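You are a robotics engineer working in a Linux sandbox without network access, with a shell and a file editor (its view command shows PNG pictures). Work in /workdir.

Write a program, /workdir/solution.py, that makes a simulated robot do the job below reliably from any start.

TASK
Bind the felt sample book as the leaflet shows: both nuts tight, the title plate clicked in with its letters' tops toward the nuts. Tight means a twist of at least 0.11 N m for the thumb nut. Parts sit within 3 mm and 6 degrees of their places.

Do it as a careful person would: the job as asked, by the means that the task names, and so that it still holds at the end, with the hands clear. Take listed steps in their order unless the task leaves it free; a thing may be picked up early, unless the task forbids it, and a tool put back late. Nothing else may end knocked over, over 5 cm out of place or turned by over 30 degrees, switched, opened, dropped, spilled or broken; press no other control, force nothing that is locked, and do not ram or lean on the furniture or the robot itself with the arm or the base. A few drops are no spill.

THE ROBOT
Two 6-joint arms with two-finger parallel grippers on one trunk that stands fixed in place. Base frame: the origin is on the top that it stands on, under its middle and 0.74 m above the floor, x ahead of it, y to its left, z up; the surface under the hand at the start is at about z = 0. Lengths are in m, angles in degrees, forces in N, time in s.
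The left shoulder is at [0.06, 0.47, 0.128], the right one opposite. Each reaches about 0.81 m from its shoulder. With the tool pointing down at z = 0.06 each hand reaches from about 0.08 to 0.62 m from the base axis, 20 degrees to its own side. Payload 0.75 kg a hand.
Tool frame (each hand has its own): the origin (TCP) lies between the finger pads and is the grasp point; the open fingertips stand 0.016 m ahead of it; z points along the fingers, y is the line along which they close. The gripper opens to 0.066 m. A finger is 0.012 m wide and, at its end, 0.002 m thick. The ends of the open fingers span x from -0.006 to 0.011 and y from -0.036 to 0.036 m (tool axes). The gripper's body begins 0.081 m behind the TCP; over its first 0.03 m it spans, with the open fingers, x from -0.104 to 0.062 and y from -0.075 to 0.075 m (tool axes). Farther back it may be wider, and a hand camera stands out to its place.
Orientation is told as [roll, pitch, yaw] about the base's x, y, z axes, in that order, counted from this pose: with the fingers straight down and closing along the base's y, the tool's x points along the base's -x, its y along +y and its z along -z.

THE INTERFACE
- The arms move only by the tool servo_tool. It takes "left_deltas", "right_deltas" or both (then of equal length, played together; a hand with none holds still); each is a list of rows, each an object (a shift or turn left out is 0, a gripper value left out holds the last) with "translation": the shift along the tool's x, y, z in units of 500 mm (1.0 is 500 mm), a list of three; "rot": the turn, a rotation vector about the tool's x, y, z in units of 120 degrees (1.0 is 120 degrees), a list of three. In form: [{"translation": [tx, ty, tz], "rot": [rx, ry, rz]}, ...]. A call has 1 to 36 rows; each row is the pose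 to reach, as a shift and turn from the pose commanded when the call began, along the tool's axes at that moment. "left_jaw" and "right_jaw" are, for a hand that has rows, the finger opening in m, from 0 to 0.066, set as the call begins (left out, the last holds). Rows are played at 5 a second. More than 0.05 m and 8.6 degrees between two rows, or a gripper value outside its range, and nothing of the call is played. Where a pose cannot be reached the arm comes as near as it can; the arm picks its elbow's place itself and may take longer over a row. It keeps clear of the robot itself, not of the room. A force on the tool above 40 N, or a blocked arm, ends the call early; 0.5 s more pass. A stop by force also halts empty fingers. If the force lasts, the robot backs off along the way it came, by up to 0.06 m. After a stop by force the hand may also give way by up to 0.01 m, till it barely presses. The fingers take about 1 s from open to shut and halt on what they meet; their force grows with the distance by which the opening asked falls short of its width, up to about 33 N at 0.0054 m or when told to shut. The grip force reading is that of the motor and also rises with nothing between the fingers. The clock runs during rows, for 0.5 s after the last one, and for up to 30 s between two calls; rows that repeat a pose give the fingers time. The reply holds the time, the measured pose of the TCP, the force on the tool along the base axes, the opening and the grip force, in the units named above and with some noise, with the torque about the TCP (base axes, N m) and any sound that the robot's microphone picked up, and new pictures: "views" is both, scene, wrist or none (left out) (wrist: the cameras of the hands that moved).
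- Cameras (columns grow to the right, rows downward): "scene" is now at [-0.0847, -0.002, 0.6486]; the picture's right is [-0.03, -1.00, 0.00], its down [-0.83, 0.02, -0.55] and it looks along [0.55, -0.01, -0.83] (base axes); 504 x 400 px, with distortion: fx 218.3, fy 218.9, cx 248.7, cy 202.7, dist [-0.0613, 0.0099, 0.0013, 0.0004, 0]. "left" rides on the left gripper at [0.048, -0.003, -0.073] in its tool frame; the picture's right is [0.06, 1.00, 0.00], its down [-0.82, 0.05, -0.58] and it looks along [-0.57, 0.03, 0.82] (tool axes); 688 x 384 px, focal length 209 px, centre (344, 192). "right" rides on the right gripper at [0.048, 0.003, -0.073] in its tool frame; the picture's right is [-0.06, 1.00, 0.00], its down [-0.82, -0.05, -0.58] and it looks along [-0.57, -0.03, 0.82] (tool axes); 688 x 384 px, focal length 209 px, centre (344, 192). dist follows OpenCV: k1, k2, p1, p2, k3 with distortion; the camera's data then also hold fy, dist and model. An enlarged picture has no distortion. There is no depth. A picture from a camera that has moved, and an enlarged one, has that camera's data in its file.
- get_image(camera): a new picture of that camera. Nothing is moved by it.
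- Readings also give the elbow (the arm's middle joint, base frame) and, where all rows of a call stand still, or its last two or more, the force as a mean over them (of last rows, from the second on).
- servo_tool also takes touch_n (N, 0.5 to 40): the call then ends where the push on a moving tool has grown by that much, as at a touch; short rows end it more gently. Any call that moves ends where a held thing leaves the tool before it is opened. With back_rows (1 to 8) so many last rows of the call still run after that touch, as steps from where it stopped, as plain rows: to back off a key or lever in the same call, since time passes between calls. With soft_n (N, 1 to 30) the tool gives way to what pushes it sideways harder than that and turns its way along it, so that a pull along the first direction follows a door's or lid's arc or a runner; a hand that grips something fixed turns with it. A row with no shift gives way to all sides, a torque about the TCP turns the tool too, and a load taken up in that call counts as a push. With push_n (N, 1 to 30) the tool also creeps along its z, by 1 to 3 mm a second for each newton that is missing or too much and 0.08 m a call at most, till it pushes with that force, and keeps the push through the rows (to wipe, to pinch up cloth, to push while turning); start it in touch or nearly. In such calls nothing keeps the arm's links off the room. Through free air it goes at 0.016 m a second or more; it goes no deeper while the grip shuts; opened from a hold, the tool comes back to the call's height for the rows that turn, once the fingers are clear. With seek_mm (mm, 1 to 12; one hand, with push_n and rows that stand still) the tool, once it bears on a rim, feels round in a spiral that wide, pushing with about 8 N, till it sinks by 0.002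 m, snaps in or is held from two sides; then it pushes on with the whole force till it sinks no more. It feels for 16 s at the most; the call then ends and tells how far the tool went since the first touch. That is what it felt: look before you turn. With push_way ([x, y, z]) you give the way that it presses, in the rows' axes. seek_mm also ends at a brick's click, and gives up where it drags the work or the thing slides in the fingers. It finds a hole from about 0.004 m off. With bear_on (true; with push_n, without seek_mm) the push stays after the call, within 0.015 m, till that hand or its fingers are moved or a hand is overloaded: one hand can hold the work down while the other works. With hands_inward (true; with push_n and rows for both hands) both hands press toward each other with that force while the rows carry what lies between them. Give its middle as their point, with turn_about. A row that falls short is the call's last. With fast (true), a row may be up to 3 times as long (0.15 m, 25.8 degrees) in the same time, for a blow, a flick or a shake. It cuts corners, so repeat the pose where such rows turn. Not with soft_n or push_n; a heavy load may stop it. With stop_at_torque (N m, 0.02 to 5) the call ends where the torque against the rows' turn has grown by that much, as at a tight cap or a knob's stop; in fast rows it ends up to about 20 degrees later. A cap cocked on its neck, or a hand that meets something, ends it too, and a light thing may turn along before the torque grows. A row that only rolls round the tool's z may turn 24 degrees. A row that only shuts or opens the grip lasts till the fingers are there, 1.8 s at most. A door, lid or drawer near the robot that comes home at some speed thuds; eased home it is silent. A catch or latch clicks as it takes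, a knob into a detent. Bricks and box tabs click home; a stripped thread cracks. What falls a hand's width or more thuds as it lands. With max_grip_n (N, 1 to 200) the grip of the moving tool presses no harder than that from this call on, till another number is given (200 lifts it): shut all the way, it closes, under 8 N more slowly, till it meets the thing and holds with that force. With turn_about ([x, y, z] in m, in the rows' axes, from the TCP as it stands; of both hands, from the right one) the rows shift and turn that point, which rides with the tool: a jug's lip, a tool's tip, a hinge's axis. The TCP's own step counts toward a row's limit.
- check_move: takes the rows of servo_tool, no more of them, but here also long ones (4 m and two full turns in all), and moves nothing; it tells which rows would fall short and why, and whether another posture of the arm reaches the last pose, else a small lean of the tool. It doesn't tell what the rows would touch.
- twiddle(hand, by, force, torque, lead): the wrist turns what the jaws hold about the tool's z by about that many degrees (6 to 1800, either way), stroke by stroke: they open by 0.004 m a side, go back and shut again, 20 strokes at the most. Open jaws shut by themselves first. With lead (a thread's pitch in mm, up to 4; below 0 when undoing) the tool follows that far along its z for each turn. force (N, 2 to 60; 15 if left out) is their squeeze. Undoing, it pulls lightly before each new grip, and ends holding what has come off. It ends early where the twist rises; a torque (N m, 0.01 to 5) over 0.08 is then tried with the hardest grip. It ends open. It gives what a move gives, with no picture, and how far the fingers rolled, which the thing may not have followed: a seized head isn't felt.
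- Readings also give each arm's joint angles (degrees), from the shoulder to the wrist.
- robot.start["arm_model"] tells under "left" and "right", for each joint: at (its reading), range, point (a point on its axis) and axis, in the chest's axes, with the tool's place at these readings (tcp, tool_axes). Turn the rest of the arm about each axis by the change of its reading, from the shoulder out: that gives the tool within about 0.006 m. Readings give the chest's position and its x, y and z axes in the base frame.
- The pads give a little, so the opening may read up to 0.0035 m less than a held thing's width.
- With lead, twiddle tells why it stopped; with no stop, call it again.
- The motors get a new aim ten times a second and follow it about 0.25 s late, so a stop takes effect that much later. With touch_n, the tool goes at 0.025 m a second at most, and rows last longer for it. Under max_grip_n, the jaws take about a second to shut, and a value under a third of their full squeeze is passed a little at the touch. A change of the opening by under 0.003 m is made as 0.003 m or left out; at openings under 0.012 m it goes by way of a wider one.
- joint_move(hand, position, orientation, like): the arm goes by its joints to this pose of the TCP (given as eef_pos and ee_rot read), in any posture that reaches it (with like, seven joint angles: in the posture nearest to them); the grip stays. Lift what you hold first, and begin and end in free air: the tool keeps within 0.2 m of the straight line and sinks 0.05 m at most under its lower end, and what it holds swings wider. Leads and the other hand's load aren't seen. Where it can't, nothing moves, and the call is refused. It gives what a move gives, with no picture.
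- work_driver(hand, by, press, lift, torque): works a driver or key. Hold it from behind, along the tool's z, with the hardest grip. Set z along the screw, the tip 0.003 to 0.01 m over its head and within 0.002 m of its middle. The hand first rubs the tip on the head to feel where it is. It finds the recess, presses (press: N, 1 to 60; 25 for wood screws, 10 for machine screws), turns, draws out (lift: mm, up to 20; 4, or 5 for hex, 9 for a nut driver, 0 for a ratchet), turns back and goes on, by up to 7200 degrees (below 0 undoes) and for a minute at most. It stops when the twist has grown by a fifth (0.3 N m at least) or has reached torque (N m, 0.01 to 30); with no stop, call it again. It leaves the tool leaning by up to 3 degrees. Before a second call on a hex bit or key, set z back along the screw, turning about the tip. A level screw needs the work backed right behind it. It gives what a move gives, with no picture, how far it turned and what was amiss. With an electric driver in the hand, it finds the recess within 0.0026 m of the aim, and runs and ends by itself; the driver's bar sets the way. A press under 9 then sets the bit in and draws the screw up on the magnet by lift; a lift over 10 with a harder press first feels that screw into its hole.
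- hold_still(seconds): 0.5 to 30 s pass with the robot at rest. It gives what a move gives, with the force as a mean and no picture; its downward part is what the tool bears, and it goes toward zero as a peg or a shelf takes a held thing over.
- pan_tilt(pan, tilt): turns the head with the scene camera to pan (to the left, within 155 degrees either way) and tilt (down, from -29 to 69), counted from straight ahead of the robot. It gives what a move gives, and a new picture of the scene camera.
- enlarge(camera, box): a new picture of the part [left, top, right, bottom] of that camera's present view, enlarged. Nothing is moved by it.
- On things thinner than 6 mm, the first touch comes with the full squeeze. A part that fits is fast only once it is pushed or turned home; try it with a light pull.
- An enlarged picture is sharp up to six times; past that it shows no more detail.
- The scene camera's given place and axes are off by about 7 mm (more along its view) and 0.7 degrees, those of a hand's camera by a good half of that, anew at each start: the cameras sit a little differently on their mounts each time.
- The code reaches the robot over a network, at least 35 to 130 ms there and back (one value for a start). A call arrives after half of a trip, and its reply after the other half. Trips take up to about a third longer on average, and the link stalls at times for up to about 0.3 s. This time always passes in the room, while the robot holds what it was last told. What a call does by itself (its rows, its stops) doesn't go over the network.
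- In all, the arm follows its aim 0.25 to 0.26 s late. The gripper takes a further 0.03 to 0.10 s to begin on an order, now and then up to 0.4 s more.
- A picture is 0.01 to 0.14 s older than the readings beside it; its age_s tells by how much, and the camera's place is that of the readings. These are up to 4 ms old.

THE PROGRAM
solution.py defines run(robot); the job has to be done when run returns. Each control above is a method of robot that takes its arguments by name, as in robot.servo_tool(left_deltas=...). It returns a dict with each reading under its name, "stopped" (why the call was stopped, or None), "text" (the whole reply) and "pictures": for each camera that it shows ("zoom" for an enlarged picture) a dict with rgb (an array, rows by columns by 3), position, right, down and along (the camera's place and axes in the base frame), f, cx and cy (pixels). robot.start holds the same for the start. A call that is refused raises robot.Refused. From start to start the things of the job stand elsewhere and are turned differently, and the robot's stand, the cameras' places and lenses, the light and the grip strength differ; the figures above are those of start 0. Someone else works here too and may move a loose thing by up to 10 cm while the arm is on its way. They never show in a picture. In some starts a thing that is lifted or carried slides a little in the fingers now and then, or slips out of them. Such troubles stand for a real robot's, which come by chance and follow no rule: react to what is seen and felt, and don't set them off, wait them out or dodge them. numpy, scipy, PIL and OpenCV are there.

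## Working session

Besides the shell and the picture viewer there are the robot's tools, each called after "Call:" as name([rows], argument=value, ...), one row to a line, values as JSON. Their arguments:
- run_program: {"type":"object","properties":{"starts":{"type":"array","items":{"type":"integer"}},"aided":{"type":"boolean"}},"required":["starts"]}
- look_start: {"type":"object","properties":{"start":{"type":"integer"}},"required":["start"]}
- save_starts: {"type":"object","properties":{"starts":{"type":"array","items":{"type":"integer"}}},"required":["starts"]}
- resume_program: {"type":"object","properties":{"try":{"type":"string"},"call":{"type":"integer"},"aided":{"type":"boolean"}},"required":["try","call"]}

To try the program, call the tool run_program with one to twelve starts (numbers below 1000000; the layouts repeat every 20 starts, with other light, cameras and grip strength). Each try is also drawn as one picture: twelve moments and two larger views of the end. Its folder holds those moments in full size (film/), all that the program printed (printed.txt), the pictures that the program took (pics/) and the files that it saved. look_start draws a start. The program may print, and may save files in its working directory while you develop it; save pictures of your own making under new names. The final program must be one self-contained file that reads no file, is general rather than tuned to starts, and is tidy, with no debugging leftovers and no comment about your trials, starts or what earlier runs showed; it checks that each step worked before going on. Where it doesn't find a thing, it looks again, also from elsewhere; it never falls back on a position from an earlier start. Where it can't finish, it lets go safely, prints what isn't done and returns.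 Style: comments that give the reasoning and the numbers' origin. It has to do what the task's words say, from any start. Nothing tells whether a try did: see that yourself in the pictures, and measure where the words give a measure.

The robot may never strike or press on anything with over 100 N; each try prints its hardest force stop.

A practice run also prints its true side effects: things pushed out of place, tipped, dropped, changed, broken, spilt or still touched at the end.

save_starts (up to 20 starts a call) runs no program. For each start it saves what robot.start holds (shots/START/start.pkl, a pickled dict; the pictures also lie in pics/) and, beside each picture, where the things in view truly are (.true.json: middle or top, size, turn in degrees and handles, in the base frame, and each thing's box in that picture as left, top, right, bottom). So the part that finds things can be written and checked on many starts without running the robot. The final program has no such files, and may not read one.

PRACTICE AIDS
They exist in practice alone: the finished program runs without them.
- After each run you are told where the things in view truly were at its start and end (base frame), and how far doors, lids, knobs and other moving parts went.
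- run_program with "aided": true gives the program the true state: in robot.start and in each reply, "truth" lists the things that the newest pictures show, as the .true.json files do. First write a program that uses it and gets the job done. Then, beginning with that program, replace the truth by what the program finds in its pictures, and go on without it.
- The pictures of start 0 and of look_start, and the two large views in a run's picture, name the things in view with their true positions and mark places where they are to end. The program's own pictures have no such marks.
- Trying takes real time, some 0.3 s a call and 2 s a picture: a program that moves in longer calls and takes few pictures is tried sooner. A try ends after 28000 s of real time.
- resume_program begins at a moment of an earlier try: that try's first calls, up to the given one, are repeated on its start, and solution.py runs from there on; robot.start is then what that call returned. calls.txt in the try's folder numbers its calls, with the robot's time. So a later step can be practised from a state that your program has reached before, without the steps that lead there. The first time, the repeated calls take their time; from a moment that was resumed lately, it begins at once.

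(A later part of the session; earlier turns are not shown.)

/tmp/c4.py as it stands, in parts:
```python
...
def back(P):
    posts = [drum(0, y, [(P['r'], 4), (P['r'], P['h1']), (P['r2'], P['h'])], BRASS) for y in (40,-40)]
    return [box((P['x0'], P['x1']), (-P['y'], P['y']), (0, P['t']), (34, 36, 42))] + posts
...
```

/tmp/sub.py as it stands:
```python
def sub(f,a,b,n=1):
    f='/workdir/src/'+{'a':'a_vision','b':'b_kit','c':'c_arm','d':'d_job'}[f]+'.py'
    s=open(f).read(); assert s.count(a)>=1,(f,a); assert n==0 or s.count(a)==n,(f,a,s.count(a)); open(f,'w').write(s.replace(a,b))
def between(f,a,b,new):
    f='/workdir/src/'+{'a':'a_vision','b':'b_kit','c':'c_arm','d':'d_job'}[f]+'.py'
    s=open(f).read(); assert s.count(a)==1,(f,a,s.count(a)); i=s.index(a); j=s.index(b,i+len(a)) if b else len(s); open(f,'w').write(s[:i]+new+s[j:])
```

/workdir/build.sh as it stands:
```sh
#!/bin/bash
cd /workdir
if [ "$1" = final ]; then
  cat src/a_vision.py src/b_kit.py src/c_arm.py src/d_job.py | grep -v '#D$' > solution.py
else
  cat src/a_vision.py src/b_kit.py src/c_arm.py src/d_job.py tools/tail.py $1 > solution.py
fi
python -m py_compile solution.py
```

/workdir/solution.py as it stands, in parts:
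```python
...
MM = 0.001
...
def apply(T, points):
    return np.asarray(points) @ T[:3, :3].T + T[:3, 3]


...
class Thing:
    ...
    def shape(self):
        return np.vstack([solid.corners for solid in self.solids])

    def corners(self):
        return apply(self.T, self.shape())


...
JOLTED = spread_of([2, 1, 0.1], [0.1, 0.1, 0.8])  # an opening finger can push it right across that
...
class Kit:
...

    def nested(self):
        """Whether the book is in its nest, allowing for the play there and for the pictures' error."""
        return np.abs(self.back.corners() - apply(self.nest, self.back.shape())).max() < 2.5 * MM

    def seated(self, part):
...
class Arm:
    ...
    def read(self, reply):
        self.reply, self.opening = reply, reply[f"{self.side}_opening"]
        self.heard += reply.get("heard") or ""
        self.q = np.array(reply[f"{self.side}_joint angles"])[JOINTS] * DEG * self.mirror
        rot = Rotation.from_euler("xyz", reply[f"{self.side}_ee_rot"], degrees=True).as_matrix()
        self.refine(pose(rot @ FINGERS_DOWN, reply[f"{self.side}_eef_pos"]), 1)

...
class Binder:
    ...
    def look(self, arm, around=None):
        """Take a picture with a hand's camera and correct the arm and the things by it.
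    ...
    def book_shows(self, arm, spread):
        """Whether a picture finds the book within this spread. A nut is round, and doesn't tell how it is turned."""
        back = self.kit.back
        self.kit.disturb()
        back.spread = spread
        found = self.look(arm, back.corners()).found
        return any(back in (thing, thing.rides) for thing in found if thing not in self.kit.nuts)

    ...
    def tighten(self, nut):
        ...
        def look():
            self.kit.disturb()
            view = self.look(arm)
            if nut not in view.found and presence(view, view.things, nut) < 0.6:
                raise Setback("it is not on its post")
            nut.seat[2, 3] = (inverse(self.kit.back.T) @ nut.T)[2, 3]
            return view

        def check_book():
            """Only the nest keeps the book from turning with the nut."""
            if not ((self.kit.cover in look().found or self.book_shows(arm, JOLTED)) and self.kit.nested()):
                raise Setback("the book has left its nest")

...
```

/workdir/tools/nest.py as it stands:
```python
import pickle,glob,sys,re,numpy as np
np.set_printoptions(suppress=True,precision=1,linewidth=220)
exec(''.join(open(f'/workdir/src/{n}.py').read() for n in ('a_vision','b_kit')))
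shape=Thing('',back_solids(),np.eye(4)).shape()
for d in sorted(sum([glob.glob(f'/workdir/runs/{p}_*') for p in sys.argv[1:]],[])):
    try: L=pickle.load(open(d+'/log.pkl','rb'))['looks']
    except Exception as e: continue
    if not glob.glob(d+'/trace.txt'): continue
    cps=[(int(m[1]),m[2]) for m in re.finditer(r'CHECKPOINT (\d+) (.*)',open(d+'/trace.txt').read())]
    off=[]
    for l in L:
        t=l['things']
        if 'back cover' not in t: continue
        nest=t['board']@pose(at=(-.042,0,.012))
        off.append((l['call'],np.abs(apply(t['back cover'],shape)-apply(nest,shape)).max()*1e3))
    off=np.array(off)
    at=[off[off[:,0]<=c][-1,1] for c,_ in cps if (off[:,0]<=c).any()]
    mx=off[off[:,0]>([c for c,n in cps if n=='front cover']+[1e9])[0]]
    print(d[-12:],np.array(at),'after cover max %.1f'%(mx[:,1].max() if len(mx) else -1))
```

```bash
cd /workdir && ls runs | cut -c1-3 | sort | uniq -c | tail -16; python tools/jolt.py 052 053 054 055 056 | grep spacer; python tools/nest.py 062
```

```text
      1 047
      1 048
     10 049
      8 050
      8 051
      8 052
      6 053
      6 054
      4 055
     10 056
     10 057
      1 058
      1 059
      1 060
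      1 061
     12 062
spacer 1     34 two looks 6 moved [1.2 2.1 4. ] dx [-2.5 -1.9 -0.9  0.   1.3] z [-33.6 -19.1 -15.1 -13.2 -12.1]
spacer 2     28 two looks 7 moved [1.1 1.8 2.8] dx [-1.4 -1.2 -0.6  0.3  1. ] z [-25.2 -19.3 -14.6 -13.1 -12.6]
spacer 3     18 two looks 3 moved [0.8 1.4 1.8] dx [-1.6 -0.9  0.1  0.7  0.8] z [-24.  -21.1 -14.3 -13.  -12.2]
spacer 4     18 two looks 5 moved [1.  1.6 2.5] dx [-2.3 -1.5 -0.2  0.9  1. ] z [-20.4 -18.1 -16.5 -12.4 -12.1]
spacer 5     17 two looks 3 moved [1.1 1.9 2.5] dx [-1.9 -1.4 -0.1  0.4  0.8] z [-15.3 -15.  -13.7 -13.  -12. ]
062_start220 [0.7 0.8 0.8 1.3 1.4 2.1 1.5 1.5 2.3 4.9 1.6 1.6 1.4 1.2 1.2 1.8 1.4 1.1 1.  1.1 1.1 1.1 1.1 1.4] after cover max 3.2
062_start221 [1.1 0.8 1.1 1.4 1.3 1.9 0.8 0.7 1.3 1.3 0.6 1.3 1.  1.1 1.2 1.4] after cover max 1.7
062_start222 [1.  1.1 1.  1.8 1.2 1.3 1.4 2.3 1.2 1.1 0.9 1.6 0.9 1.3 0.8 0.7 1.  0.6] after cover max 20.7
062_start223 [0.6 1.1 0.9 0.9 1.1 0.6 0.8 1.4 0.8 1.3 1.1 1.1 0.5 0.9 0.4 0.9] after cover max 1.3
062_start224 [1.1 1.2 1.5 1.6 1.4 1.9 1.4 1.5 0.9 2.2 1.9 1.4 1.4 1.1 1.7 1.1] after cover max 2.0
062_start225 [1.1 0.9 1.  0.8 1.1 2.1 1.3 1.3 1.1 1.  1.  1.1 0.7 0.6 0.7 0.6] after cover max 1.6
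062_start226 [1.3 1.4 1.4 1.  0.8 1.5 0.7 1.3 1.  1.4 1.4 1.8 0.9 0.6 0.9 1. ] after cover max 1.9
062_start227 [1.  1.2 1.4 1.4 0.9 1.1 0.9 1.  1.4 2.  1.7 1.6 1.1 1.5 1.3 1.3] after cover max 2.0
062_start228 [1.  0.8 1.5 1.1 0.9 1.  0.9 1.3 0.9 1.2 0.6 0.8 0.8 0.9 1.1 0.6] after cover max 1.6
062_start229 [0.6 0.9 1.  1.1 1.  1.  1.  1.2 1.  1.1 1.1 1.1 0.9 0.9 0.7 1.1] after cover max 1.4
062_start230 [1.2 1.2 1.3 1.5 1.4 1.  0.9 1.1 1.1 0.5 0.7 1.  1.1 1.2 1.7 1.1] after cover max 1.7
062_start231 [1.1 1.5 1.5 1.6 1.2 2.  1.  2.5 1.2 1.5 1.6 1.9 1.7 1.2 1.5 1.6] after cover max 1.9
```

```bash
cd /workdir && grep -v '^  look' runs/062_start220/trace.txt | sed -n '/== spacer 5/,/== front cover/p' | cut -c1-170; grep -v '^  look' runs/062_start220/trace.txt | sed -n '/== front cover/,$p' | cut -c1-150 | head -150
```

```text
== spacer 5
  shut 0.0148 [   0.43    3.52   -0.03 1000.  ]
   back moved [-0.12 -0.09  0.02 -0.01  0.01  0.  ] grip [ 0.02  0.   -0.04 -0.28  0.07  0.05]
   beside [-11.23   0.57   7.23   0.12   0.27  -0.07] [1.5, 2.1, 0.0]
   aligned [-0.13  0.05  3.43 -0.13  0.11  0.21] [0.7, 2.4, -0.1]
   engaged [-0.54 -0.76 -2.14 -0.65  0.43  0.01] [0.5, 0.2, -0.2]
   engaged [-0.67 -0.76 -2.03 -0.64  0.53 -0.  ] [-0.2, -0.4, -0.7]
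   engaged [-0.68 -0.41 -1.94 -0.56  0.55 -0.02] [1.5, 3.0, 0.7]
   back moved [-0.05  0.12  0.02 -0.    0.01 -0.04] grip [ 0.    0.   -0.   -0.11 -0.05  0.02]
   beside [-13.72   2.27   4.98   0.15   0.16   0.04] [1.0, 2.8, -0.7]
   aligned [-0.65 -0.33  3.22 -0.21  0.19 -0.08] [-1.7, -2.1, -1.8]
   engaged [-0.63 -0.82 -2.58 -0.69  0.44 -0.06] [-0.7, -3.9, -0.5]
   back moved [-0.23  0.01  0.03 -0.02  0.03 -0.2 ] grip [ 0.03  0.01 -0.22 -0.35  0.21  0.08]
   seen [ 0.12 -1.12 -2.41 -0.81  0.69  0.1 ] [-0.7, -3.9, -0.5]
   centred [ 0.41  0.73 -6.28 -0.56  0.57  0.06] [1.2, 2.0, -1.3]
   ledge [ -0.24  -0.75 -13.08  -1.38   1.06   0.17] [-2.2, -4.6, -2.3]
  lies False 0.90 [ 0.05 -0.04 -0.05 -0.01  0.   -0.03]
CHECKPOINT 400 spacer 5
== front cover
== front cover
  nest [True, True] [-5.03 -1.47  0.    0.    0.   -0.56]
  shut 0.0551 [ -17.59    3.53    3.79 1000.  ]
  nest [True, True] [ 0.59 -0.05  0.    0.    0.   -0.11]
  shut 0.0508 [ -18.72    3.72    2.52 1000.  ]
   back moved [ 0.51 -0.09 -0.    0.01  0.    0.09] grip [-0.38  0.09  0.09  0.86  0.27  0.19]
   beside [-23.3    0.95   7.    -0.37  -0.68  -0.53] [-1.2, -3.8, -1.1]
   aligned [ 0.15  0.59  3.02  0.16 -0.04 -0.1 ] [-1.4, -0.7, -1.6]
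   engaged [-0.9   0.59 -4.44 -0.59  0.4   0.02] [2.0, 0.5, -0.4]
   back moved [ 0.04 -0.4  -0.    0.01 -0.    0.11] grip [ 0.01 -0.02  0.19 -0.53 -0.34  0.06]
   seen [-0.53  0.56 -4.59 -0.25  0.9  -0.06] [2.0, 0.5, -0.4]
   centred [ 0.25  0.74 -4.46 -0.26  0.89 -0.02] [-1.8, -3.1, -1.1]
   ledge [ -0.08   0.01 -12.99  -1.04   1.27  -0.06] [0.6, 2.2, -0.2]
  lies True 0.95 [ 0.12 -0.55 -0.11 -0.02 -2.1   0.11]
CHECKPOINT 445 front cover
== thumb nut
  shut 0.0162 [   2.36   -2.59    4.18 1000.  ]
   back moved [ 0.05  0.03 -0.03  0.01 -0.03  0.04] grip [ 0.01  0.12  0.   -0.6  -0.16 -0.16]
   beside [  5.62 -11.6    7.52   0.03  -0.57   0.18] [4.9, -7.1, 0.4]
   aligned [-0.05 -0.12  2.34  0.12  0.1   0.97] [0.2, 0.7, -0.7]
   engaged [-0.72  0.57 -3.15  0.69  0.42  1.46] [2.0, -1.8, 0.7]
   back moved [-0.52 -0.23 -0.01 -0.   -0.01  0.63] grip [-0.09  0.07 -0.53 -0.21 -1.8   0.05]
   seen [ 0.13  0.54 -3.08 -0.65 -0.7   0.76] [2.0, -1.8, 0.7]
  lies True 0.85 [-0.25  0.08  0.53 -0.4  -0.65  0.02]
CHECKPOINT 463 nut on
   friction [-0.01  0.   -0.02 -0.02  0.01  0.01] [ 0.2   0.42  0.05  0.23 -0.39  0.08]
   dry [0.12 0.3  1.77]
thumb nut: the book has left its nest
  lies True 0.83 [-0.05 -0.03 -0.12  0.38 -0.2  -0.02]
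CHECKPOINT 488 nut on
   friction [ 0.03 -0.01 -0.01  0.03  0.04  0.  ] [ 0.31  0.34  0.04  0.2  -0.39  0.08]
   stroke nut -2.4 miss [ 0.4  -0.15  0.37] went [-0.57  0.68 -0.84] 0.0165 [ 0.05  0.01  0.03  0.02  0.01 -0.05 -0.02  0.03 -0.08]
   stroke nut -3.2 miss [-0.14 -0.58 -1.32] went [ 2.6   1.47 -1.22] 0.0157 [-0.01  0.01  0.02  0.02  0.04  0.01  0.03 -0.04]
thumb nut: the book has left its nest
  lies True 0.81 [ 0.17 -0.14 -0.22  0.57  0.18  0.03]
CHECKPOINT 537 nut on
   friction [ 0.01 -0.01  0.02  0.03 -0.02 -0.02] [ 0.32  0.27  0.05  0.18 -0.38  0.09]
   stroke nut -3.5 miss [1.08 0.62 0.3 ] went [ 1.57  0.86 -0.63] 0.0157 [-0.   -0.01  0.03 -0.    0.02  0.03 -0.03  0.03  0.  ]
   stroke nut -4.0 miss [-1.6  -1.06 -0.97] went [ 0.49 -0.36 -0.81] 0.0157 [ 0.05  0.02  0.04 -0.    0.03  0.05 -0.01 -0.01  0.04]
   stroke nut -5.0 miss [-0.54  0.26 -1.72] went [ 1.52  0.54 -0.71] 0.0157 [ 0.02  0.02  0.07  0.04  0.05  0.01  0.03  0.01 -0.03]
   stroke nut -5.9 miss [-0.07 -0.08 -2.07] went [ 1.59  0.02 -1.41] 0.0157 [ 0.03 -0.01 -0.01 -0.03  0.04  0.   -0.01  0.03 -0.03]
thumb nut: the book has left its nest
  lies True 0.79 [ 0.09 -0.11 -0.06  0.4   0.1   0.03]
CHECKPOINT 615 nut on
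   friction [ 0.   -0.06 -0.02 -0.03  0.   -0.02] [ 0.33  0.26  0.04  0.17 -0.38  0.09]
   stroke nut -6.3 miss [-0.16  1.33 -0.41] went [ 1.    2.79 -0.51] 0.0157 [0.04 0.03 0.08 0.02 0.02 0.01 0.08]
   dry [ 0.37 -2.21 -0.96]
   dry [ 0.09  0.08 -3.87]
   stroke nut -6.6 miss [-0.2   0.9  -2.02] went [-0.36  2.71 -0.44] 0.0157 [0.02 0.08 0.04 0.07 0.03 0.1  0.07 0.07 0.02 0.09 0.03 0.07]
   stroke nut -7.1 miss [-0.16 -0.77 -1.25] went [ 0.96  0.07 -0.72] 0.0168 [ 0.04  0.04  0.04  0.04 -0.02  0.08  0.04  0.07 -0.05  0.08  0.04  0.05 -
   stroke nut -7.8 miss [-0.16  0.52 -0.02] went [-1.35  0.49 -0.89] 0.0157 [0.06 0.14 0.21]
   stroke nut -7.5 miss [1.37 1.29 0.74] went [ 0.82  0.16 -0.01] 0.0157 [0.18]
CHECKPOINT 701 thumb nut
== thumb nut
  shut 0.0162 [  -1.77   -3.59    5.77 1000.  ]
   back moved [-0.04  0.22 -0.01  0.04  0.    0.14] grip [-0.13 -0.28 -0.22  0.38 -2.99 -0.02]
   beside [  5.98 -12.27   5.11  -2.73  -1.12  -0.01] [5.9, -9.6, -0.9]
   aligned [-0.16 -0.15  1.52 -0.05  0.94  3.66] [3.8, -7.3, 0.6]
   engaged [-0.13  1.3  -1.6   0.39  1.12  4.12] [-2.3, 4.9, -0.8]
   engaged [ 0.56  0.49 -3.49  0.45  0.69  2.37] [-1.4, 3.7, -1.9]
   back moved [-0.35  0.92 -0.    0.01  0.   -0.01] grip [ 0.44  0.22 -0.44  0.06 -0.16 -0.03]
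   seen [ 0.33  0.09 -3.22  0.3   0.71  2.39] [-1.4, 3.7, -1.9]
  lies True 0.82 [ 0.07  0.06 -0.26 -0.21  0.01 -0.01]
CHECKPOINT 725 nut on
   friction [-0.03  0.04 -0.01  0.01 -0.    0.02] [-0.35  0.29  0.09 -0.2   0.18  0.  ]
thumb nut: the book has left its nest
  lies True 0.86 [ 0.02  0.37  2.26 -0.61 -0.14 -0.03]
CHECKPOINT 745 nut on
   friction [ 0.03  0.02 -0.    0.04  0.03 -0.02] [-0.45  0.21  0.08 -0.17  0.16 -0.04]
   stroke nut -4.7 miss [-0.06 -1.28  0.98] went [ 0.96 -1.59 -0.47] 0.0168 [-0.01  0.03  0.07 -0.02  0.03 -0.   -0.05  0.02  0.02]
thumb nut: the book has left its nest
  lies True 0.86 [-0.02  0.    1.85  0.11 -0.22  0.03]
CHECKPOINT 779 nut on
   friction [ 0.01  0.01 -0.    0.03  0.   -0.04] [-0.44  0.18  0.08 -0.16  0.16 -0.04]
   stroke nut -5.2 miss [ 0.52 -1.02 -0.31] went [ 0.12 -1.76 -0.57] 0.0168 [ 0.08  0.02  0.03  0.    0.04 -0.04  0.07  0.05  0.01  0.03 -0.01  0.03  
   stroke nut -5.7 miss [-0.3   0.04  0.41] went [-0.19  0.33 -0.55] 0.0157 [-0.03  0.01  0.07 -0.01 -0.    0.02  0.02  0.04  0.05  0.05  0.01  0.02]
thumb nut: the book has left its nest
  lies True 0.88 [-0.    0.04  1.52  0.01 -0.16  0.01]
CHECKPOINT 835 nut on
   friction [-0.04  0.02 -0.    0.03 -0.   -0.03] [-0.41  0.17  0.08 -0.17  0.15 -0.04]
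thumb nut: the book has left its nest
  lies True 0.87 [ 0.02 -0.04  2.15  0.14 -0.12  0.01]
CHECKPOINT 854 nut on
   friction [-0.03 -0.01  0.02 -0.01 -0.    0.03] [-0.39  0.19  0.08 -0.16  0.14 -0.04]
thumb nut: the book has left its nest
  lies True 0.89 [ 0.01 -0.01  2.37  0.18 -0.19  0.04]
CHECKPOINT 873 nut on
   friction [ 0.01 -0.03  0.02  0.01  0.03 -0.  ] [-0.39  0.18  0.07 -0.16  0.15 -0.04]
   dry [-1.35 -1.95 -1.36]
   dry [0.51 1.31 3.91]
   stroke nut -6.2 miss [0.31 0.88 1.4 ] went [0.88 0.01 0.39] 0.0168 [ 0.05  0.03  0.07 -0.    0.01  0.02 -0.04  0.01 -0.01  0.06  0.01 -0.  ]
   stroke nut -6.9 miss [-0.18  0.04 -1.22] went [ 0.85 -0.41 -0.59] 0.0157 [ 0.01 -0.03  0.05  0.03  0.05  0.01  0.02  0.    0.03]
   stroke nut -7.6 miss [ 0.6   1.48 -0.87] went [ 2.91  1.68 -0.32] 0.0157 [ 0.    0.05  0.01  0.   -0.01]
   dry [-0.73 -1.94 -2.1 ]
   stroke nut -7.7 miss [-0.09 -0.09 -1.2 ] went [-0.71  0.49 -0.61] 0.0157 [-0.01  0.07  0.03  0.03  0.01 -0.02 -0.    0.05  0.01]
   stroke nut -8.2 miss [0.83 0.4  0.09] went [ 1.36 -0.85 -0.45] 0.0157 [ 0.02 -0.01  0.03  0.01  0.01  0.01  0.03  0.03 -0.  ]
   stroke nut -8.9 miss [-0.14  0.68  0.47] went [0.48 1.05 0.13] 0.0157 [0.03 0.04 0.05 0.22]
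   stroke nut -9.0 miss [-1.53 -1.02 -0.36] went [ 0.28 -0.02 -0.11] 0.0157 [-0.04  0.28]
   stroke nut -9.0 miss [-0.84  0.1   1.33] went [-0.67  0.16 -0.08] 0.0168 [0.27]
CHECKPOINT 990 thumb nut
== title plate
  ink 0.41890666 1.1925716
  shut 0.0186 [   1.27    3.71    6.44 1000.  ]
   back moved [ 0.13  0.06 -0.   -0.01 -0.02 -0.  ] grip [ 0.01 -0.11 -0.08  0.39  0.15  0.11]
   beside [ 1.72  0.05 18.69 -0.11 -0.49 -0.15] [1.3, 1.5, -1.5]
   aligned [0.16 0.77 2.49 0.04 0.06 0.55] [0.9, 2.8, -0.5]
   engaged [-0.81  0.61  0.61 -0.01  0.26  0.25] [-0.6, -0.5, -1.0]
   back moved [-0.44 -0.16 -0.02  0.01 -0.01  0.38] grip [ 0.21  0.02 -0.11  0.63 -0.75 -0.25]
   seen [-0.33 -0.12  0.66  0.69 -0.36 -0.17] [-0.6, -0.5, -1.0]
  lies True 0.87 [-0.17  0.04  0.22 -0.01 -0.06 -0.13]
  press 6 [ 0.31  0.4   0.07  0.8  -0.29  0.07] [0.1, -0.7, 12.3] None
  press 10 [ 0.2   0.25 -1.3   0.7  -0.25  0.12] [-1.7, -1.8, 16.9] snap
  lies True 0.81 [-0.11 -0.03  0.    0.02 -0.   -0.01]
CHECKPOINT 1037 title plate
The book is bound.
real 1254 cpu 81
```

```bash
cd /workdir && python - <<'E'
exec(open('/tmp/sub.py').read())
sub('b','''    def nested(self):
        """Whether the book is in its nest, allowing for the play there and for the pictures' error."""
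        return np.abs(self.back.corners() - apply(self.nest, self.back.shape())).max() < 2.5 * MM
''','''    def nested(self, error=1.5 * MM):
        """Whether the book is in its nest, allowing for 1 mm of play there and for the pictures' error."""
        return np.abs(self.back.corners() - apply(self.nest, self.back.shape())).max() < 1 * MM + error
''')
sub('d','''            """Only the nest keeps the book from turning with the nut."""
            if not ((self.kit.cover in look().found or self.book_shows(arm, JOLTED)) and self.kit.nested()):
''','''            """Only the nest keeps the book from turning with the nut. From so close, its far end is hard to judge."""
            if not ((self.kit.cover in look().found or self.book_shows(arm, JOLTED)) and self.kit.nested(3 * MM)):
''')
E
./build.sh final; awk 'length>120' solution.py; python tools/unused.py; grep -n "print" solution.py; wc -l solution.py; mkdir -p /tmp/src_v13 && cp src/* /tmp/src_v13/ && cp solution.py /tmp/final_v13.py; sed -n 1,60p solution.py
```

```text
def run 1844
534:    footprint = view.project(place + np.array([(x, y, 0) for x in xs for y in ys]) @ turn(UP * yaw).T)
535:    behind = view.T[2, 3] + view.rays(footprint)[:, 2] * render(view, others, footprint)[1]
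1840:                print(f"{part.name}: {setback}")
1855:        print("The book is bound.")
1857:        print(f"Stopped: {setback}. Not done:", ", ".join(part.name for _, part in left) or "the whole book")
1862 solution.py
"""Bind the felt sample book.

The leaflet's order is: on the back cover's two posts go the green, blue, red, yellow and pink
leaf, each with a spacer on it, then the front cover, the two thumb nuts and the title plate.

The holes leave half a millimetre of play, while the arms' readings are off by millimetres and
degrees. So the program keeps a solid model of the kit and fits its edges to the hand cameras'
pictures. Each picture tells where the parts are, how one sits in the fingers, and how far off
the arm reads. No part is gripped before a picture has shown it, and none counts as placed before
a picture shows it in its seat. A step that fails raises Setback; the part is then sought anew.

Poses are 4 x 4 matrices in the base frame, in metres. A step is a shift and a rotation vector,
and a spread is the covariance of a step.
"""

from contextlib import suppress
from functools import lru_cache
from itertools import product

import cv2
import numpy as np
from scipy.linalg import block_diag
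from scipy.ndimage import gaussian_filter1d
from scipy.optimize import lsq_linear
from scipy.spatial import ConvexHull
from scipy.spatial.transform import Rotation

MM = 0.001
DEG = np.pi / 180
UP = np.array([0.0, 0.0, 1.0])
CAMERA = "camera"  # what the fingers and a held part ride on


# ---------------------------------------------------------------- poses

def pose(rot=None, at=(0, 0, 0)):
    T = np.eye(4)
    if rot is not None:
        T[:3, :3] = rot
    T[:3, 3] = at
    return T


def turn(vector):
    return Rotation.from_rotvec(vector).as_matrix()


def turn_vector(rot):
    return Rotation.from_matrix(rot).as_rotvec()


def inverse(T):
    return pose(T[:3, :3].T, -T[:3, :3].T @ T[:3, 3])


def apply(T, points):
    return np.asarray(points) @ T[:3, :3].T + T[:3, 3]


def unit(v):
```

Call:
run_program(starts=[232,233,234,235,236,237,238,239,240,241,250])

```text
start 232: the program ran to its end; ended at 1072 s after 885 calls; force stops 0; side effects: none; picture: runs/063_start232/film.png
truly, at the start (base frame, m): green sample leaf middle [0.275, 0.164, 0.022], turned -90.0 degrees; spacer strip middle [0.275, 0.325, 0.022], turned -90.0 degrees; blue sample leaf middle [0.455, -0.186, 0.022], turned -90.0 degrees; spacer strip middle [0.365, 0.325, 0.022], turned -90.0 degrees; red sample leaf middle [0.455, 0.164, 0.022], turned -90.0 degrees; spacer strip middle [0.455, 0.325, 0.022], turned -90.0 degrees; yellow sample leaf middle [0.275, -0.186, 0.022], turned -90.0 degrees; spacer strip middle [0.275, -0.345, 0.022], turned -90.0 degrees; pink sample leaf middle [0.365, 0.164, 0.022], turned -90.0 degrees; spacer strip middle [0.365, -0.345, 0.022], turned -90.0 degrees; front cover middle [0.365, -0.181, 0.023], turned -90.0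 degrees; thumb nut middle [0.477, -0.079, 0.019], turned 68.0 degrees; thumb nut middle [0.437, 0.047, 0.019], turned 71.0 degrees; title plate middle [0.465, -0.01, 0.023], turned -90.0 degrees; back cover middle [0.305, -0.01, 0.033], turned -90.0 degrees; sample book kit board middle [0.365, -0.01, 0.01], turned -90.0 degrees
truly, at the end (base frame, m): green sample leaf middle [0.306, -0.013, 0.019], turned -90.0 degrees; blue sample leaf middle [0.305, -0.013, 0.024], turned -90.0 degrees; red sample leaf middle [0.306, -0.013, 0.029], turned -90.0 degrees; yellow sample leaf middle [0.306, -0.013, 0.034], turned -90.0 degrees; pink sample leaf middle [0.305, -0.013, 0.039], turned -90.0 degrees; spacer strip middle [0.324, -0.012, 0.04], turned -90.0 degrees; front cover middle [0.305, -0.008, 0.044], turned -90.0 degrees; thumb nut middle [0.323, -0.051, 0.051], turned 165.0 degrees; thumb nut middle [0.323, 0.029, 0.051], turned 1.0 degrees; title plate middle [0.296, -0.008, 0.048], turned -90.0 degrees; back cover middle [0.305, -0.011, 0.033], turned -90.0 degrees; sample book kit board middle [0.365, -0.011, 0.01], turned -90.0 degrees
thumb nut: stopped in row 1 (left hand): the held thing left the tool; the commanded pose is now the measured one
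The book is bound.

start 233: the program ran to its end; ended at 1033 s after 776 calls; force stops 0; side effects: none; picture: runs/063_start233/film.png
truly, at the start (base frame, m): green sample leaf middle [0.275, 0.164, 0.022], turned -90.0 degrees; spacer strip middle [0.275, 0.325, 0.022], turned -90.0 degrees; blue sample leaf middle [0.455, -0.186, 0.022], turned -90.0 degrees; spacer strip middle [0.365, 0.325, 0.022], turned -90.0 degrees; red sample leaf middle [0.455, 0.164, 0.022], turned -90.0 degrees; spacer strip middle [0.455, 0.325, 0.022], turned -90.0 degrees; yellow sample leaf middle [0.275, -0.186, 0.022], turned -90.0 degrees; spacer strip middle [0.275, -0.345, 0.022], turned -90.0 degrees; pink sample leaf middle [0.365, 0.164, 0.022], turned -90.0 degrees; spacer strip middle [0.365, -0.345, 0.022], turned -90.0 degrees; front cover middle [0.365, -0.181, 0.023], turned -90.0 degrees; thumb nut middle [0.478, 0.058, 0.019], turned -97.0 degrees; thumb nut middle [0.361, -0.031, 0.019], turned -80.0 degrees; title plate middle [0.465, -0.01, 0.023], turned -90.0 degrees; back cover middle [0.305, -0.01, 0.033], turned -90.0 degrees; sample book kit board middle [0.365, -0.01, 0.01], turned -90.0 degrees
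truly, at the end (base frame, m): green sample leaf middle [0.304, -0.012, 0.019], turned -90.0 degrees; blue sample leaf middle [0.304, -0.012, 0.024], turned -90.0 degrees; red sample leaf middle [0.304, -0.012, 0.029], turned -90.0 degrees; yellow sample leaf middle [0.304, -0.012, 0.034], turned -90.0 degrees; pink sample leaf middle [0.304, -0.013, 0.039], turned -90.0 degrees; front cover middle [0.304, -0.008, 0.044], turned -90.0 degrees; thumb nut middle [0.322, 0.029, 0.051], turned -164.0 degrees; thumb nut middle [0.322, -0.051, 0.051], turned -87.0 degrees; title plate middle [0.295, -0.008, 0.048], turned -91.0 degrees; back cover middle [0.304, -0.011, 0.033], turned -90.0 degrees; sample book kit board middle [0.365, -0.01, 0.01], turned -90.0 degrees
The book is bound.

start 234: the program ran to its end; ended at 833 s after 550 calls; force stops 0; side effects: none; picture: runs/063_start234/film.png
truly, at the start (base frame, m): green sample leaf middle [0.275, 0.114, 0.022], turned -90.0 degrees; spacer strip middle [0.275, 0.275, 0.022], turned -90.0 degrees; blue sample leaf middle [0.455, -0.236, 0.022], turned -90.0 degrees; spacer strip middle [0.365, 0.275, 0.022], turned -90.0 degrees; red sample leaf middle [0.455, 0.114, 0.022], turned -90.0 degrees; spacer strip middle [0.455, 0.275, 0.022], turned -90.0 degrees; yellow sample leaf middle [0.275, -0.236, 0.022], turned -90.0 degrees; spacer strip middle [0.275, -0.395, 0.022], turned -90.0 degrees; pink sample leaf middle [0.365, 0.114, 0.022], turned -90.0 degrees; spacer strip middle [0.365, -0.395, 0.022], turned -90.0 degrees; front cover middle [0.365, -0.231, 0.023], turned -90.0 degrees; thumb nut middle [0.406, -0.14, 0.019], turned -26.0 degrees; title plate middle [0.465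, -0.06, 0.023], turned -90.0 degrees; back cover middle [0.305, -0.06, 0.033], turned -90.0 degrees; sample book kit board middle [0.365, -0.06, 0.01], turned -90.0 degrees; leaflet middle [0.619, -0.029, 0.133], turned -90.0 degrees
truly, at the end (base frame, m): green sample leaf middle [0.306, -0.062, 0.019], turned -90.0 degrees; spacer strip middle [0.324, -0.06, 0.02], turned -90.0 degrees; blue sample leaf middle [0.306, -0.06, 0.024], turned -90.0 degrees; red sample leaf middle [0.306, -0.061, 0.029], turned -90.0 degrees; yellow sample leaf middle [0.305, -0.062, 0.034], turned -89.0 degrees; spacer strip middle [0.323, -0.06, 0.035], turned -90.0 degrees; pink sample leaf middle [0.253, -0.24, 0.021], turned -90.0 degrees; spacer strip middle [0.365, -0.395, 0.022], turned -90.0 degrees; front cover middle [0.365, -0.231, 0.023], turned -90.0 degrees; thumb nut middle [0.406, -0.14, 0.019], turned -26.0 degrees; thumb nut middle [0.448, -0.005, 0.019], turned -163.0 degrees; title plate middle [0.465, -0.06, 0.023], turned -90.0 degrees; back cover middle [0.306, -0.06, 0.033], turned -90.0 degrees; sample book kit board middle [0.365, -0.06, 0.01], turned -90.0 degrees
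green leaf: stopped in row 14 (left hand): the held thing left the tool; the commanded pose is now the measured one
red leaf: the book is not where it was
pink leaf: stopped in row 14 (left hand): the held thing left the tool; the commanded pose is now the measured one
pink leaf: it lay badly and has been moved
Stopped: the pink leaf is nowhere to be seen. Not done: pink leaf, spacer 5, front cover, thumb nut, thumb nut, title plate

start 235: the program ran to its end; ended at 1092 s after 839 calls; force stops 0; side effects: none; picture: runs/063_start235/film.png
truly, at the start (base frame, m): green sample leaf middle [0.225, 0.214, 0.022], turned -90.0 degrees; spacer strip middle [0.225, 0.375, 0.022], turned -90.0 degrees; blue sample leaf middle [0.405, -0.136, 0.022], turned -90.0 degrees; spacer strip middle [0.315, 0.375, 0.022], turned -90.0 degrees; red sample leaf middle [0.405, 0.214, 0.022], turned -90.0 degrees; spacer strip middle [0.405, 0.375, 0.022], turned -90.0 degrees; yellow sample leaf middle [0.225, -0.136, 0.022], turned -90.0 degrees; spacer strip middle [0.225, -0.295, 0.022], turned -90.0 degrees; pink sample leaf middle [0.315, 0.214, 0.022], turned -90.0 degrees; spacer strip middle [0.315, -0.295, 0.022], turned -90.0 degrees; front cover middle [0.315, -0.131, 0.023], turned -90.0 degrees; thumb nut middle [0.361, 0.122, 0.019], turned -5.0 degrees; thumb nut middle [0.308, -0.005, 0.019], turned 48.0 degrees; title plate middle [0.415, 0.04, 0.023], turned -90.0 degrees; sample book kit board middle [0.315, 0.04, 0.01], turned -90.0 degrees; back cover middle [0.255, 0.04, 0.033], turned -90.0 degrees
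truly, at the end (base frame, m): green sample leaf middle [0.255, 0.038, 0.019], turned -90.0 degrees; spacer strip middle [0.274, 0.04, 0.02], turned -90.0 degrees; blue sample leaf middle [0.256, 0.038, 0.024], turned -90.0 degrees; spacer strip middle [0.273, 0.04, 0.025], turned -90.0 degrees; red sample leaf middle [0.256, 0.038, 0.029], turned -90.0 degrees; spacer strip middle [0.272, 0.04, 0.03], turned -90.0 degrees; yellow sample leaf middle [0.254, 0.038, 0.034], turned -90.0 degrees; spacer strip middle [0.273, 0.04, 0.035], turned -90.0 degrees; pink sample leaf middle [0.254, 0.038, 0.039], turned -90.0 degrees; spacer strip middle [0.273, 0.04, 0.04], turned -90.0 degrees; front cover middle [0.256, 0.044, 0.044], turned -90.0 degrees; thumb nut middle [0.273, 0.08, 0.051], turned -47.0 degrees; thumb nut middle [0.273, 0.0, 0.051], turned 82.0 degrees; title plate middle [0.247, 0.044, 0.048], turned -90.0 degrees; back cover middle [0.255, 0.04, 0.033], turned -90.0 degrees; sample book kit board middle [0.315, 0.04, 0.01], turned -90.0 degrees
title plate: it is not where it was
title plate: it is not in the fingers as it should be
title plate: it is not in the fingers as it should be
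The book is bound.

start 236: the program ran to its end; ended at 960 s after 774 calls; force stops 0; side effects: none; picture: runs/063_start236/film.png
truly, at the start (base frame, m): green sample leaf middle [0.275, 0.164, 0.022], turned -90.0 degrees; spacer strip middle [0.275, 0.325, 0.022], turned -90.0 degrees; blue sample leaf middle [0.455, -0.186, 0.022], turned -90.0 degrees; spacer strip middle [0.365, 0.325, 0.022], turned -90.0 degrees; red sample leaf middle [0.455, 0.164, 0.022], turned -90.0 degrees; spacer strip middle [0.455, 0.325, 0.022], turned -90.0 degrees; yellow sample leaf middle [0.275, -0.186, 0.022], turned -90.0 degrees; spacer strip middle [0.275, -0.345, 0.022], turned -90.0 degrees; pink sample leaf middle [0.365, 0.164, 0.022], turned -90.0 degrees; spacer strip middle [0.365, -0.345, 0.022], turned -90.0 degrees; front cover middle [0.365, -0.181, 0.023], turned -90.0 degrees; thumb nut middle [0.367, -0.071, 0.019], turned -84.0 degrees; thumb nut middle [0.428, 0.046, 0.019], turned 131.0 degrees; title plate middle [0.465, -0.01, 0.023], turned -90.0 degrees; back cover middle [0.305, -0.01, 0.033], turned -90.0 degrees; sample book kit board middle [0.365, -0.01, 0.01], turned -90.0 degrees
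truly, at the end (base frame, m): green sample leaf middle [0.304, -0.012, 0.019], turned -90.0 degrees; blue sample leaf middle [0.305, -0.011, 0.024], turned -90.0 degrees; red sample leaf middle [0.304, -0.012, 0.029], turned -90.0 degrees; yellow sample leaf middle [0.305, -0.012, 0.034], turned -90.0 degrees; pink sample leaf middle [0.304, -0.011, 0.039], turned -90.0 degrees; spacer strip middle [0.323, -0.011, 0.04], turned -90.0 degrees; front cover middle [0.305, -0.006, 0.044], turned -90.0 degrees; thumb nut middle [0.323, -0.051, 0.051], turned -146.0 degrees; thumb nut middle [0.322, 0.029, 0.051], turned 95.0 degrees; title plate middle [0.296, -0.006, 0.048], turned -91.0 degrees; back cover middle [0.304, -0.011, 0.033], turned -90.0 degrees; sample book kit board middle [0.365, -0.01, 0.01], turned -90.0 degrees
The book is bound.

start 237: the program ran to its end; ended at 1029 s after 799 calls; force stops 0; side effects: none; picture: runs/063_start237/film.png
truly, at the start (base frame, m): green sample leaf middle [0.275, 0.114, 0.022], turned -90.0 degrees; spacer strip middle [0.275, 0.275, 0.022], turned -90.0 degrees; blue sample leaf middle [0.455, -0.236, 0.022], turned -90.0 degrees; spacer strip middle [0.365, 0.275, 0.022], turned -90.0 degrees; red sample leaf middle [0.455, 0.114, 0.022], turned -90.0 degrees; spacer strip middle [0.455, 0.275, 0.022], turned -90.0 degrees; yellow sample leaf middle [0.275, -0.236, 0.022], turned -90.0 degrees; spacer strip middle [0.275, -0.395, 0.022], turned -90.0 degrees; pink sample leaf middle [0.365, 0.114, 0.022], turned -90.0 degrees; spacer strip middle [0.365, -0.395, 0.022], turned -90.0 degrees; front cover middle [0.365, -0.231, 0.023], turned -90.0 degrees; thumb nut middle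 [0.432, -0.141, 0.019], turned 155.0 degrees; thumb nut middle [0.422, -0.062, 0.019], turned 122.0 degrees; title plate middle [0.465, -0.06, 0.023], turned -90.0 degrees; back cover middle [0.305, -0.06, 0.033], turned -90.0 degrees; sample book kit board middle [0.365, -0.06, 0.01], turned -90.0 degrees
truly, at the end (base frame, m): green sample leaf middle [0.305, -0.062, 0.019], turned -90.0 degrees; spacer strip middle [0.323, -0.062, 0.02], turned -90.0 degrees; blue sample leaf middle [0.304, -0.063, 0.024], turned -90.0 degrees; red sample leaf middle [0.304, -0.062, 0.029], turned -90.0 degrees; spacer strip middle [0.323, -0.061, 0.03], turned -90.0 degrees; yellow sample leaf middle [0.305, -0.063, 0.034], turned -90.0 degrees; spacer strip middle [0.323, -0.062, 0.035], turned -90.0 degrees; pink sample leaf middle [0.305, -0.062, 0.039], turned -90.0 degrees; spacer strip middle [0.323, -0.062, 0.04], turned -90.0 degrees; front cover middle [0.305, -0.058, 0.044], turned -90.0 degrees; thumb nut middle [0.322, -0.101, 0.051], turned 122.0 degrees; thumb nut middle [0.322, -0.021, 0.051], turned 86.0 degrees; title plate middle [0.296, -0.058, 0.048], turned -90.0 degrees; back cover middle [0.304, -0.061, 0.033], turned -90.0 degrees; sample book kit board middle [0.365, -0.06, 0.01], turned -90.0 degrees
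title plate: it is not where it was
The book is bound.

start 238: the program ran to its end; ended at 937 s after 725 calls; force stops 0; side effects: none; picture: runs/063_start238/film.png
truly, at the start (base frame, m): green sample leaf middle [0.275, 0.214, 0.022], turned -90.0 degrees; spacer strip middle [0.275, 0.375, 0.022], turned -90.0 degrees; blue sample leaf middle [0.455, -0.136, 0.022], turned -90.0 degrees; spacer strip middle [0.365, 0.375, 0.022], turned -90.0 degrees; red sample leaf middle [0.455, 0.214, 0.022], turned -90.0 degrees; spacer strip middle [0.455, 0.375, 0.022], turned -90.0 degrees; yellow sample leaf middle [0.275, -0.136, 0.022], turned -90.0 degrees; spacer strip middle [0.275, -0.295, 0.022], turned -90.0 degrees; pink sample leaf middle [0.365, 0.214, 0.022], turned -90.0 degrees; spacer strip middle [0.365, -0.295, 0.022], turned -90.0 degrees; front cover middle [0.365, -0.131, 0.023], turned -90.0 degrees; thumb nut middle [0.383, 0.104, 0.019], turned 139.0 degrees; thumb nut middle [0.421, 0.053, 0.019], turned 126.0 degrees; title plate middle [0.465, 0.04, 0.023], turned -90.0 degrees; back cover middle [0.305, 0.04, 0.033], turned -90.0 degrees; sample book kit board middle [0.365, 0.04, 0.01], turned -90.0 degrees
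truly, at the end (base frame, m): green sample leaf middle [0.305, 0.039, 0.019], turned -90.0 degrees; spacer strip middle [0.324, 0.04, 0.02], turned -90.0 degrees; blue sample leaf middle [0.305, 0.04, 0.024], turned -90.0 degrees; spacer strip middle [0.324, 0.04, 0.025], turned -90.0 degrees; red sample leaf middle [0.306, 0.039, 0.029], turned -90.0 degrees; spacer strip middle [0.324, 0.04, 0.03], turned -90.0 degrees; yellow sample leaf middle [0.305, 0.04, 0.034], turned -90.0 degrees; spacer strip middle [0.324, 0.04, 0.035], turned -90.0 degrees; pink sample leaf middle [0.305, 0.04, 0.039], turned -90.0 degrees; spacer strip middle [0.324, 0.041, 0.04], turned -90.0 degrees; front cover middle [0.306, 0.045, 0.044], turned -90.0 degrees; thumb nut middle [0.323, 0.001, 0.051], turned 105.0 degrees; thumb nut middle [0.324, 0.081, 0.051], turned 66.0 degrees; title plate middle [0.297, 0.045, 0.048], turned -90.0 degrees; back cover middle [0.306, 0.041, 0.033], turned -90.0 degrees; sample book kit board middle [0.365, 0.04, 0.01], turned -90.0 degrees
The book is bound.

start 239: the program ran to its end; ended at 1645 s after 982 calls; force stops 1, the hardest at 43 N; side effects: none; picture: runs/063_start239/film.png
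truly, at the start (base frame, m): green sample leaf middle [0.275, 0.164, 0.022], turned -90.0 degrees; spacer strip middle [0.275, 0.325, 0.022], turned -90.0 degrees; blue sample leaf middle [0.455, -0.186, 0.022], turned -90.0 degrees; spacer strip middle [0.365, 0.325, 0.022], turned -90.0 degrees; red sample leaf middle [0.455, 0.164, 0.022], turned -90.0 degrees; spacer strip middle [0.455, 0.325, 0.022], turned -90.0 degrees; yellow sample leaf middle [0.275, -0.186, 0.022], turned -90.0 degrees; spacer strip middle [0.275, -0.345, 0.022], turned -90.0 degrees; pink sample leaf middle [0.365, 0.164, 0.022], turned -90.0 degrees; spacer strip middle [0.365, -0.345, 0.022], turned -90.0 degrees; front cover middle [0.365, -0.181, 0.023], turned -90.0 degrees; thumb nut middle [0.369, -0.013, 0.019], turned -135.0 degrees; thumb nut middle [0.493, 0.044, 0.019], turned -7.0 degrees; title plate middle [0.465, -0.01, 0.023], turned -90.0 degrees; back cover middle [0.305, -0.01, 0.033], turned -90.0 degrees; sample book kit board middle [0.365, -0.01, 0.01], turned -90.0 degrees
truly, at the end (base frame, m): green sample leaf middle [0.306, -0.012, 0.019], turned -91.0 degrees; blue sample leaf middle [0.306, -0.011, 0.024], turned -91.0 degrees; red sample leaf middle [0.305, -0.012, 0.029], turned -91.0 degrees; yellow sample leaf middle [0.306, -0.012, 0.034], turned -91.0 degrees; pink sample leaf middle [0.306, -0.011, 0.039], turned -91.0 degrees; front cover middle [0.305, -0.007, 0.044], turned -91.0 degrees; thumb nut middle [0.323, -0.05, 0.051], turned 106.0 degrees; thumb nut middle [0.323, 0.03, 0.051], turned -65.0 degrees; title plate middle [0.296, -0.006, 0.048], turned -91.0 degrees; back cover middle [0.305, -0.01, 0.033], turned -91.0 degrees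; sample book kit board middle [0.365, -0.01, 0.01], turned -90.0 degrees
thumb nut: it is not in the fingers as it should be
thumb nut: stopped in row 3 (right hand): the force on the tool passed its limit at 43 N (the readings are from after the stop); the commanded pose is now the measured one
The book is bound.

start 240: the program ran to its end; ended at 925 s after 737 calls; force stops 0; side effects: none; picture: runs/063_start240/film.png
truly, at the start (base frame, m): green sample leaf middle [0.275, 0.164, 0.022], turned -90.0 degrees; spacer strip middle [0.275, 0.325, 0.022], turned -90.0 degrees; blue sample leaf middle [0.455, -0.186, 0.022], turned -90.0 degrees; spacer strip middle [0.365, 0.325, 0.022], turned -90.0 degrees; red sample leaf middle [0.455, 0.164, 0.022], turned -90.0 degrees; spacer strip middle [0.455, 0.325, 0.022], turned -90.0 degrees; yellow sample leaf middle [0.275, -0.186, 0.022], turned -90.0 degrees; spacer strip middle [0.275, -0.345, 0.022], turned -90.0 degrees; pink sample leaf middle [0.365, 0.164, 0.022], turned -90.0 degrees; spacer strip middle [0.365, -0.345, 0.022], turned -90.0 degrees; front cover middle [0.365, -0.181, 0.023], turned -90.0 degrees; thumb nut middle [0.43, 0.059, 0.019], turned 75.0 degrees; thumb nut middle [0.388, 0.02, 0.019], turned -176.0 degrees; title plate middle [0.465, -0.01, 0.023], turned -90.0 degrees; back cover middle [0.305, -0.01, 0.033], turned -90.0 degrees; sample book kit board middle [0.365, -0.01, 0.01], turned -90.0 degrees
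truly, at the end (base frame, m): green sample leaf middle [0.304, -0.013, 0.019], turned -90.0 degrees; spacer strip middle [0.323, -0.01, 0.02], turned -90.0 degrees; blue sample leaf middle [0.304, -0.012, 0.024], turned -90.0 degrees; spacer strip middle [0.323, -0.011, 0.025], turned -90.0 degrees; red sample leaf middle [0.305, -0.013, 0.029], turned -90.0 degrees; spacer strip middle [0.322, -0.011, 0.03], turned -90.0 degrees; yellow sample leaf middle [0.305, -0.012, 0.034], turned -90.0 degrees; spacer strip middle [0.323, -0.011, 0.035], turned -90.0 degrees; pink sample leaf middle [0.304, -0.012, 0.039], turned -90.0 degrees; spacer strip middle [0.323, -0.011, 0.04], turned -90.0 degrees; front cover middle [0.305, -0.007, 0.044], turned -90.0 degrees; thumb nut middle [0.322, 0.029, 0.051], turned 3.0 degrees; thumb nut middle [0.322, -0.051, 0.051], turned -179.0 degrees; title plate middle [0.296, -0.006, 0.048], turned -90.0 degrees; back cover middle [0.304, -0.011, 0.033], turned -90.0 degrees; sample book kit board middle [0.365, -0.01, 0.01], turned -90.0 degrees
The book is bound.

start 241: the program ran to its end; ended at 915 s after 737 calls; force stops 0; side effects: none; picture: runs/063_start241/film.png
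truly, at the start (base frame, m): green sample leaf middle [0.275, 0.164, 0.022], turned -90.0 degrees; spacer strip middle [0.275, 0.325, 0.022], turned -90.0 degrees; blue sample leaf middle [0.455, -0.186, 0.022], turned -90.0 degrees; spacer strip middle [0.365, 0.325, 0.022], turned -90.0 degrees; red sample leaf middle [0.455, 0.164, 0.022], turned -90.0 degrees; spacer strip middle [0.455, 0.325, 0.022], turned -90.0 degrees; yellow sample leaf middle [0.275, -0.186, 0.022], turned -90.0 degrees; spacer strip middle [0.275, -0.345, 0.022], turned -90.0 degrees; pink sample leaf middle [0.365, 0.164, 0.022], turned -90.0 degrees; spacer strip middle [0.365, -0.345, 0.022], turned -90.0 degrees; front cover middle [0.365, -0.181, 0.023], turned -90.0 degrees; thumb nut middle [0.47, 0.05, 0.019], turned 125.0 degrees; thumb nut middle [0.456, -0.071, 0.019], turned 67.0 degrees; title plate middle [0.465, -0.01, 0.023], turned -90.0 degrees; back cover middle [0.305, -0.01, 0.033], turned -90.0 degrees; sample book kit board middle [0.365, -0.01, 0.01], turned -90.0 degrees
truly, at the end (base frame, m): green sample leaf middle [0.305, -0.012, 0.019], turned -90.0 degrees; blue sample leaf middle [0.304, -0.011, 0.024], turned -90.0 degrees; red sample leaf middle [0.304, -0.011, 0.029], turned -90.0 degrees; yellow sample leaf middle [0.305, -0.012, 0.034], turned -90.0 degrees; pink sample leaf middle [0.304, -0.011, 0.039], turned -90.0 degrees; spacer strip middle [0.323, -0.011, 0.04], turned -90.0 degrees; front cover middle [0.304, -0.007, 0.044], turned -90.0 degrees; thumb nut middle [0.323, 0.029, 0.051], turned 64.0 degrees; thumb nut middle [0.323, -0.051, 0.051], turned 48.0 degrees; title plate middle [0.295, -0.007, 0.048], turned -91.0 degrees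; back cover middle [0.305, -0.011, 0.033], turned -90.0 degrees; sample book kit board middle [0.365, -0.01, 0.01], turned -90.0 degrees
The book is bound.

start 250: the program ran to its end; ended at 1113 s after 865 calls; force stops 0; side effects: none; picture: runs/063_start250/film.png
truly, at the start (base frame, m): green sample leaf middle [0.275, 0.214, 0.022], turned -90.0 degrees; spacer strip middle [0.275, 0.375, 0.022], turned -90.0 degrees; blue sample leaf middle [0.455, -0.136, 0.022], turned -90.0 degrees; spacer strip middle [0.365, 0.375, 0.022], turned -90.0 degrees; red sample leaf middle [0.455, 0.214, 0.022], turned -90.0 degrees; spacer strip middle [0.455, 0.375, 0.022], turned -90.0 degrees; yellow sample leaf middle [0.275, -0.136, 0.022], turned -90.0 degrees; spacer strip middle [0.275, -0.295, 0.022], turned -90.0 degrees; pink sample leaf middle [0.365, 0.214, 0.022], turned -90.0 degrees; spacer strip middle [0.365, -0.295, 0.022], turned -90.0 degrees; front cover middle [0.365, -0.131, 0.023], turned -90.0 degrees; thumb nut middle [0.524, -0.004, 0.011], turned 2.0 degrees; thumb nut middle [0.397, 0.106, 0.019], turned 6.0 degrees; title plate middle [0.465, 0.04, 0.023], turned -90.0 degrees; back cover middle [0.305, 0.04, 0.033], turned -90.0 degrees; sample book kit board middle [0.365, 0.04, 0.01], turned -90.0 degrees
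truly, at the end (base frame, m): green sample leaf middle [0.306, 0.037, 0.019], turned -90.0 degrees; spacer strip middle [0.325, 0.039, 0.02], turned -90.0 degrees; blue sample leaf middle [0.306, 0.037, 0.024], turned -90.0 degrees; spacer strip middle [0.325, 0.038, 0.025], turned -90.0 degrees; red sample leaf middle [0.307, 0.037, 0.029], turned -90.0 degrees; spacer strip middle [0.325, 0.038, 0.03], turned -90.0 degrees; yellow sample leaf middle [0.307, 0.038, 0.034], turned -90.0 degrees; spacer strip middle [0.325, 0.038, 0.035], turned -90.0 degrees; pink sample leaf middle [0.306, 0.038, 0.039], turned -90.0 degrees; spacer strip middle [0.325, 0.039, 0.04], turned -90.0 degrees; front cover middle [0.307, 0.043, 0.044], turned -90.0 degrees; thumb nut middle [0.324, 0.079, 0.051], turned 73.0 degrees; thumb nut middle [0.324, -0.001, 0.051], turned -39.0 degrees; title plate middle [0.298, 0.043, 0.048], turned -90.0 degrees; back cover middle [0.306, 0.039, 0.033], turned -90.0 degrees; sample book kit board middle [0.365, 0.04, 0.01], turned -90.0 degrees
thumb nut: it lay tipped and has been turned
thumb nut: it lay tipped and has been turned
thumb nut: it lay tipped and has been turned
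thumb nut: it lay tipped and has been turned
The book is bound.
```

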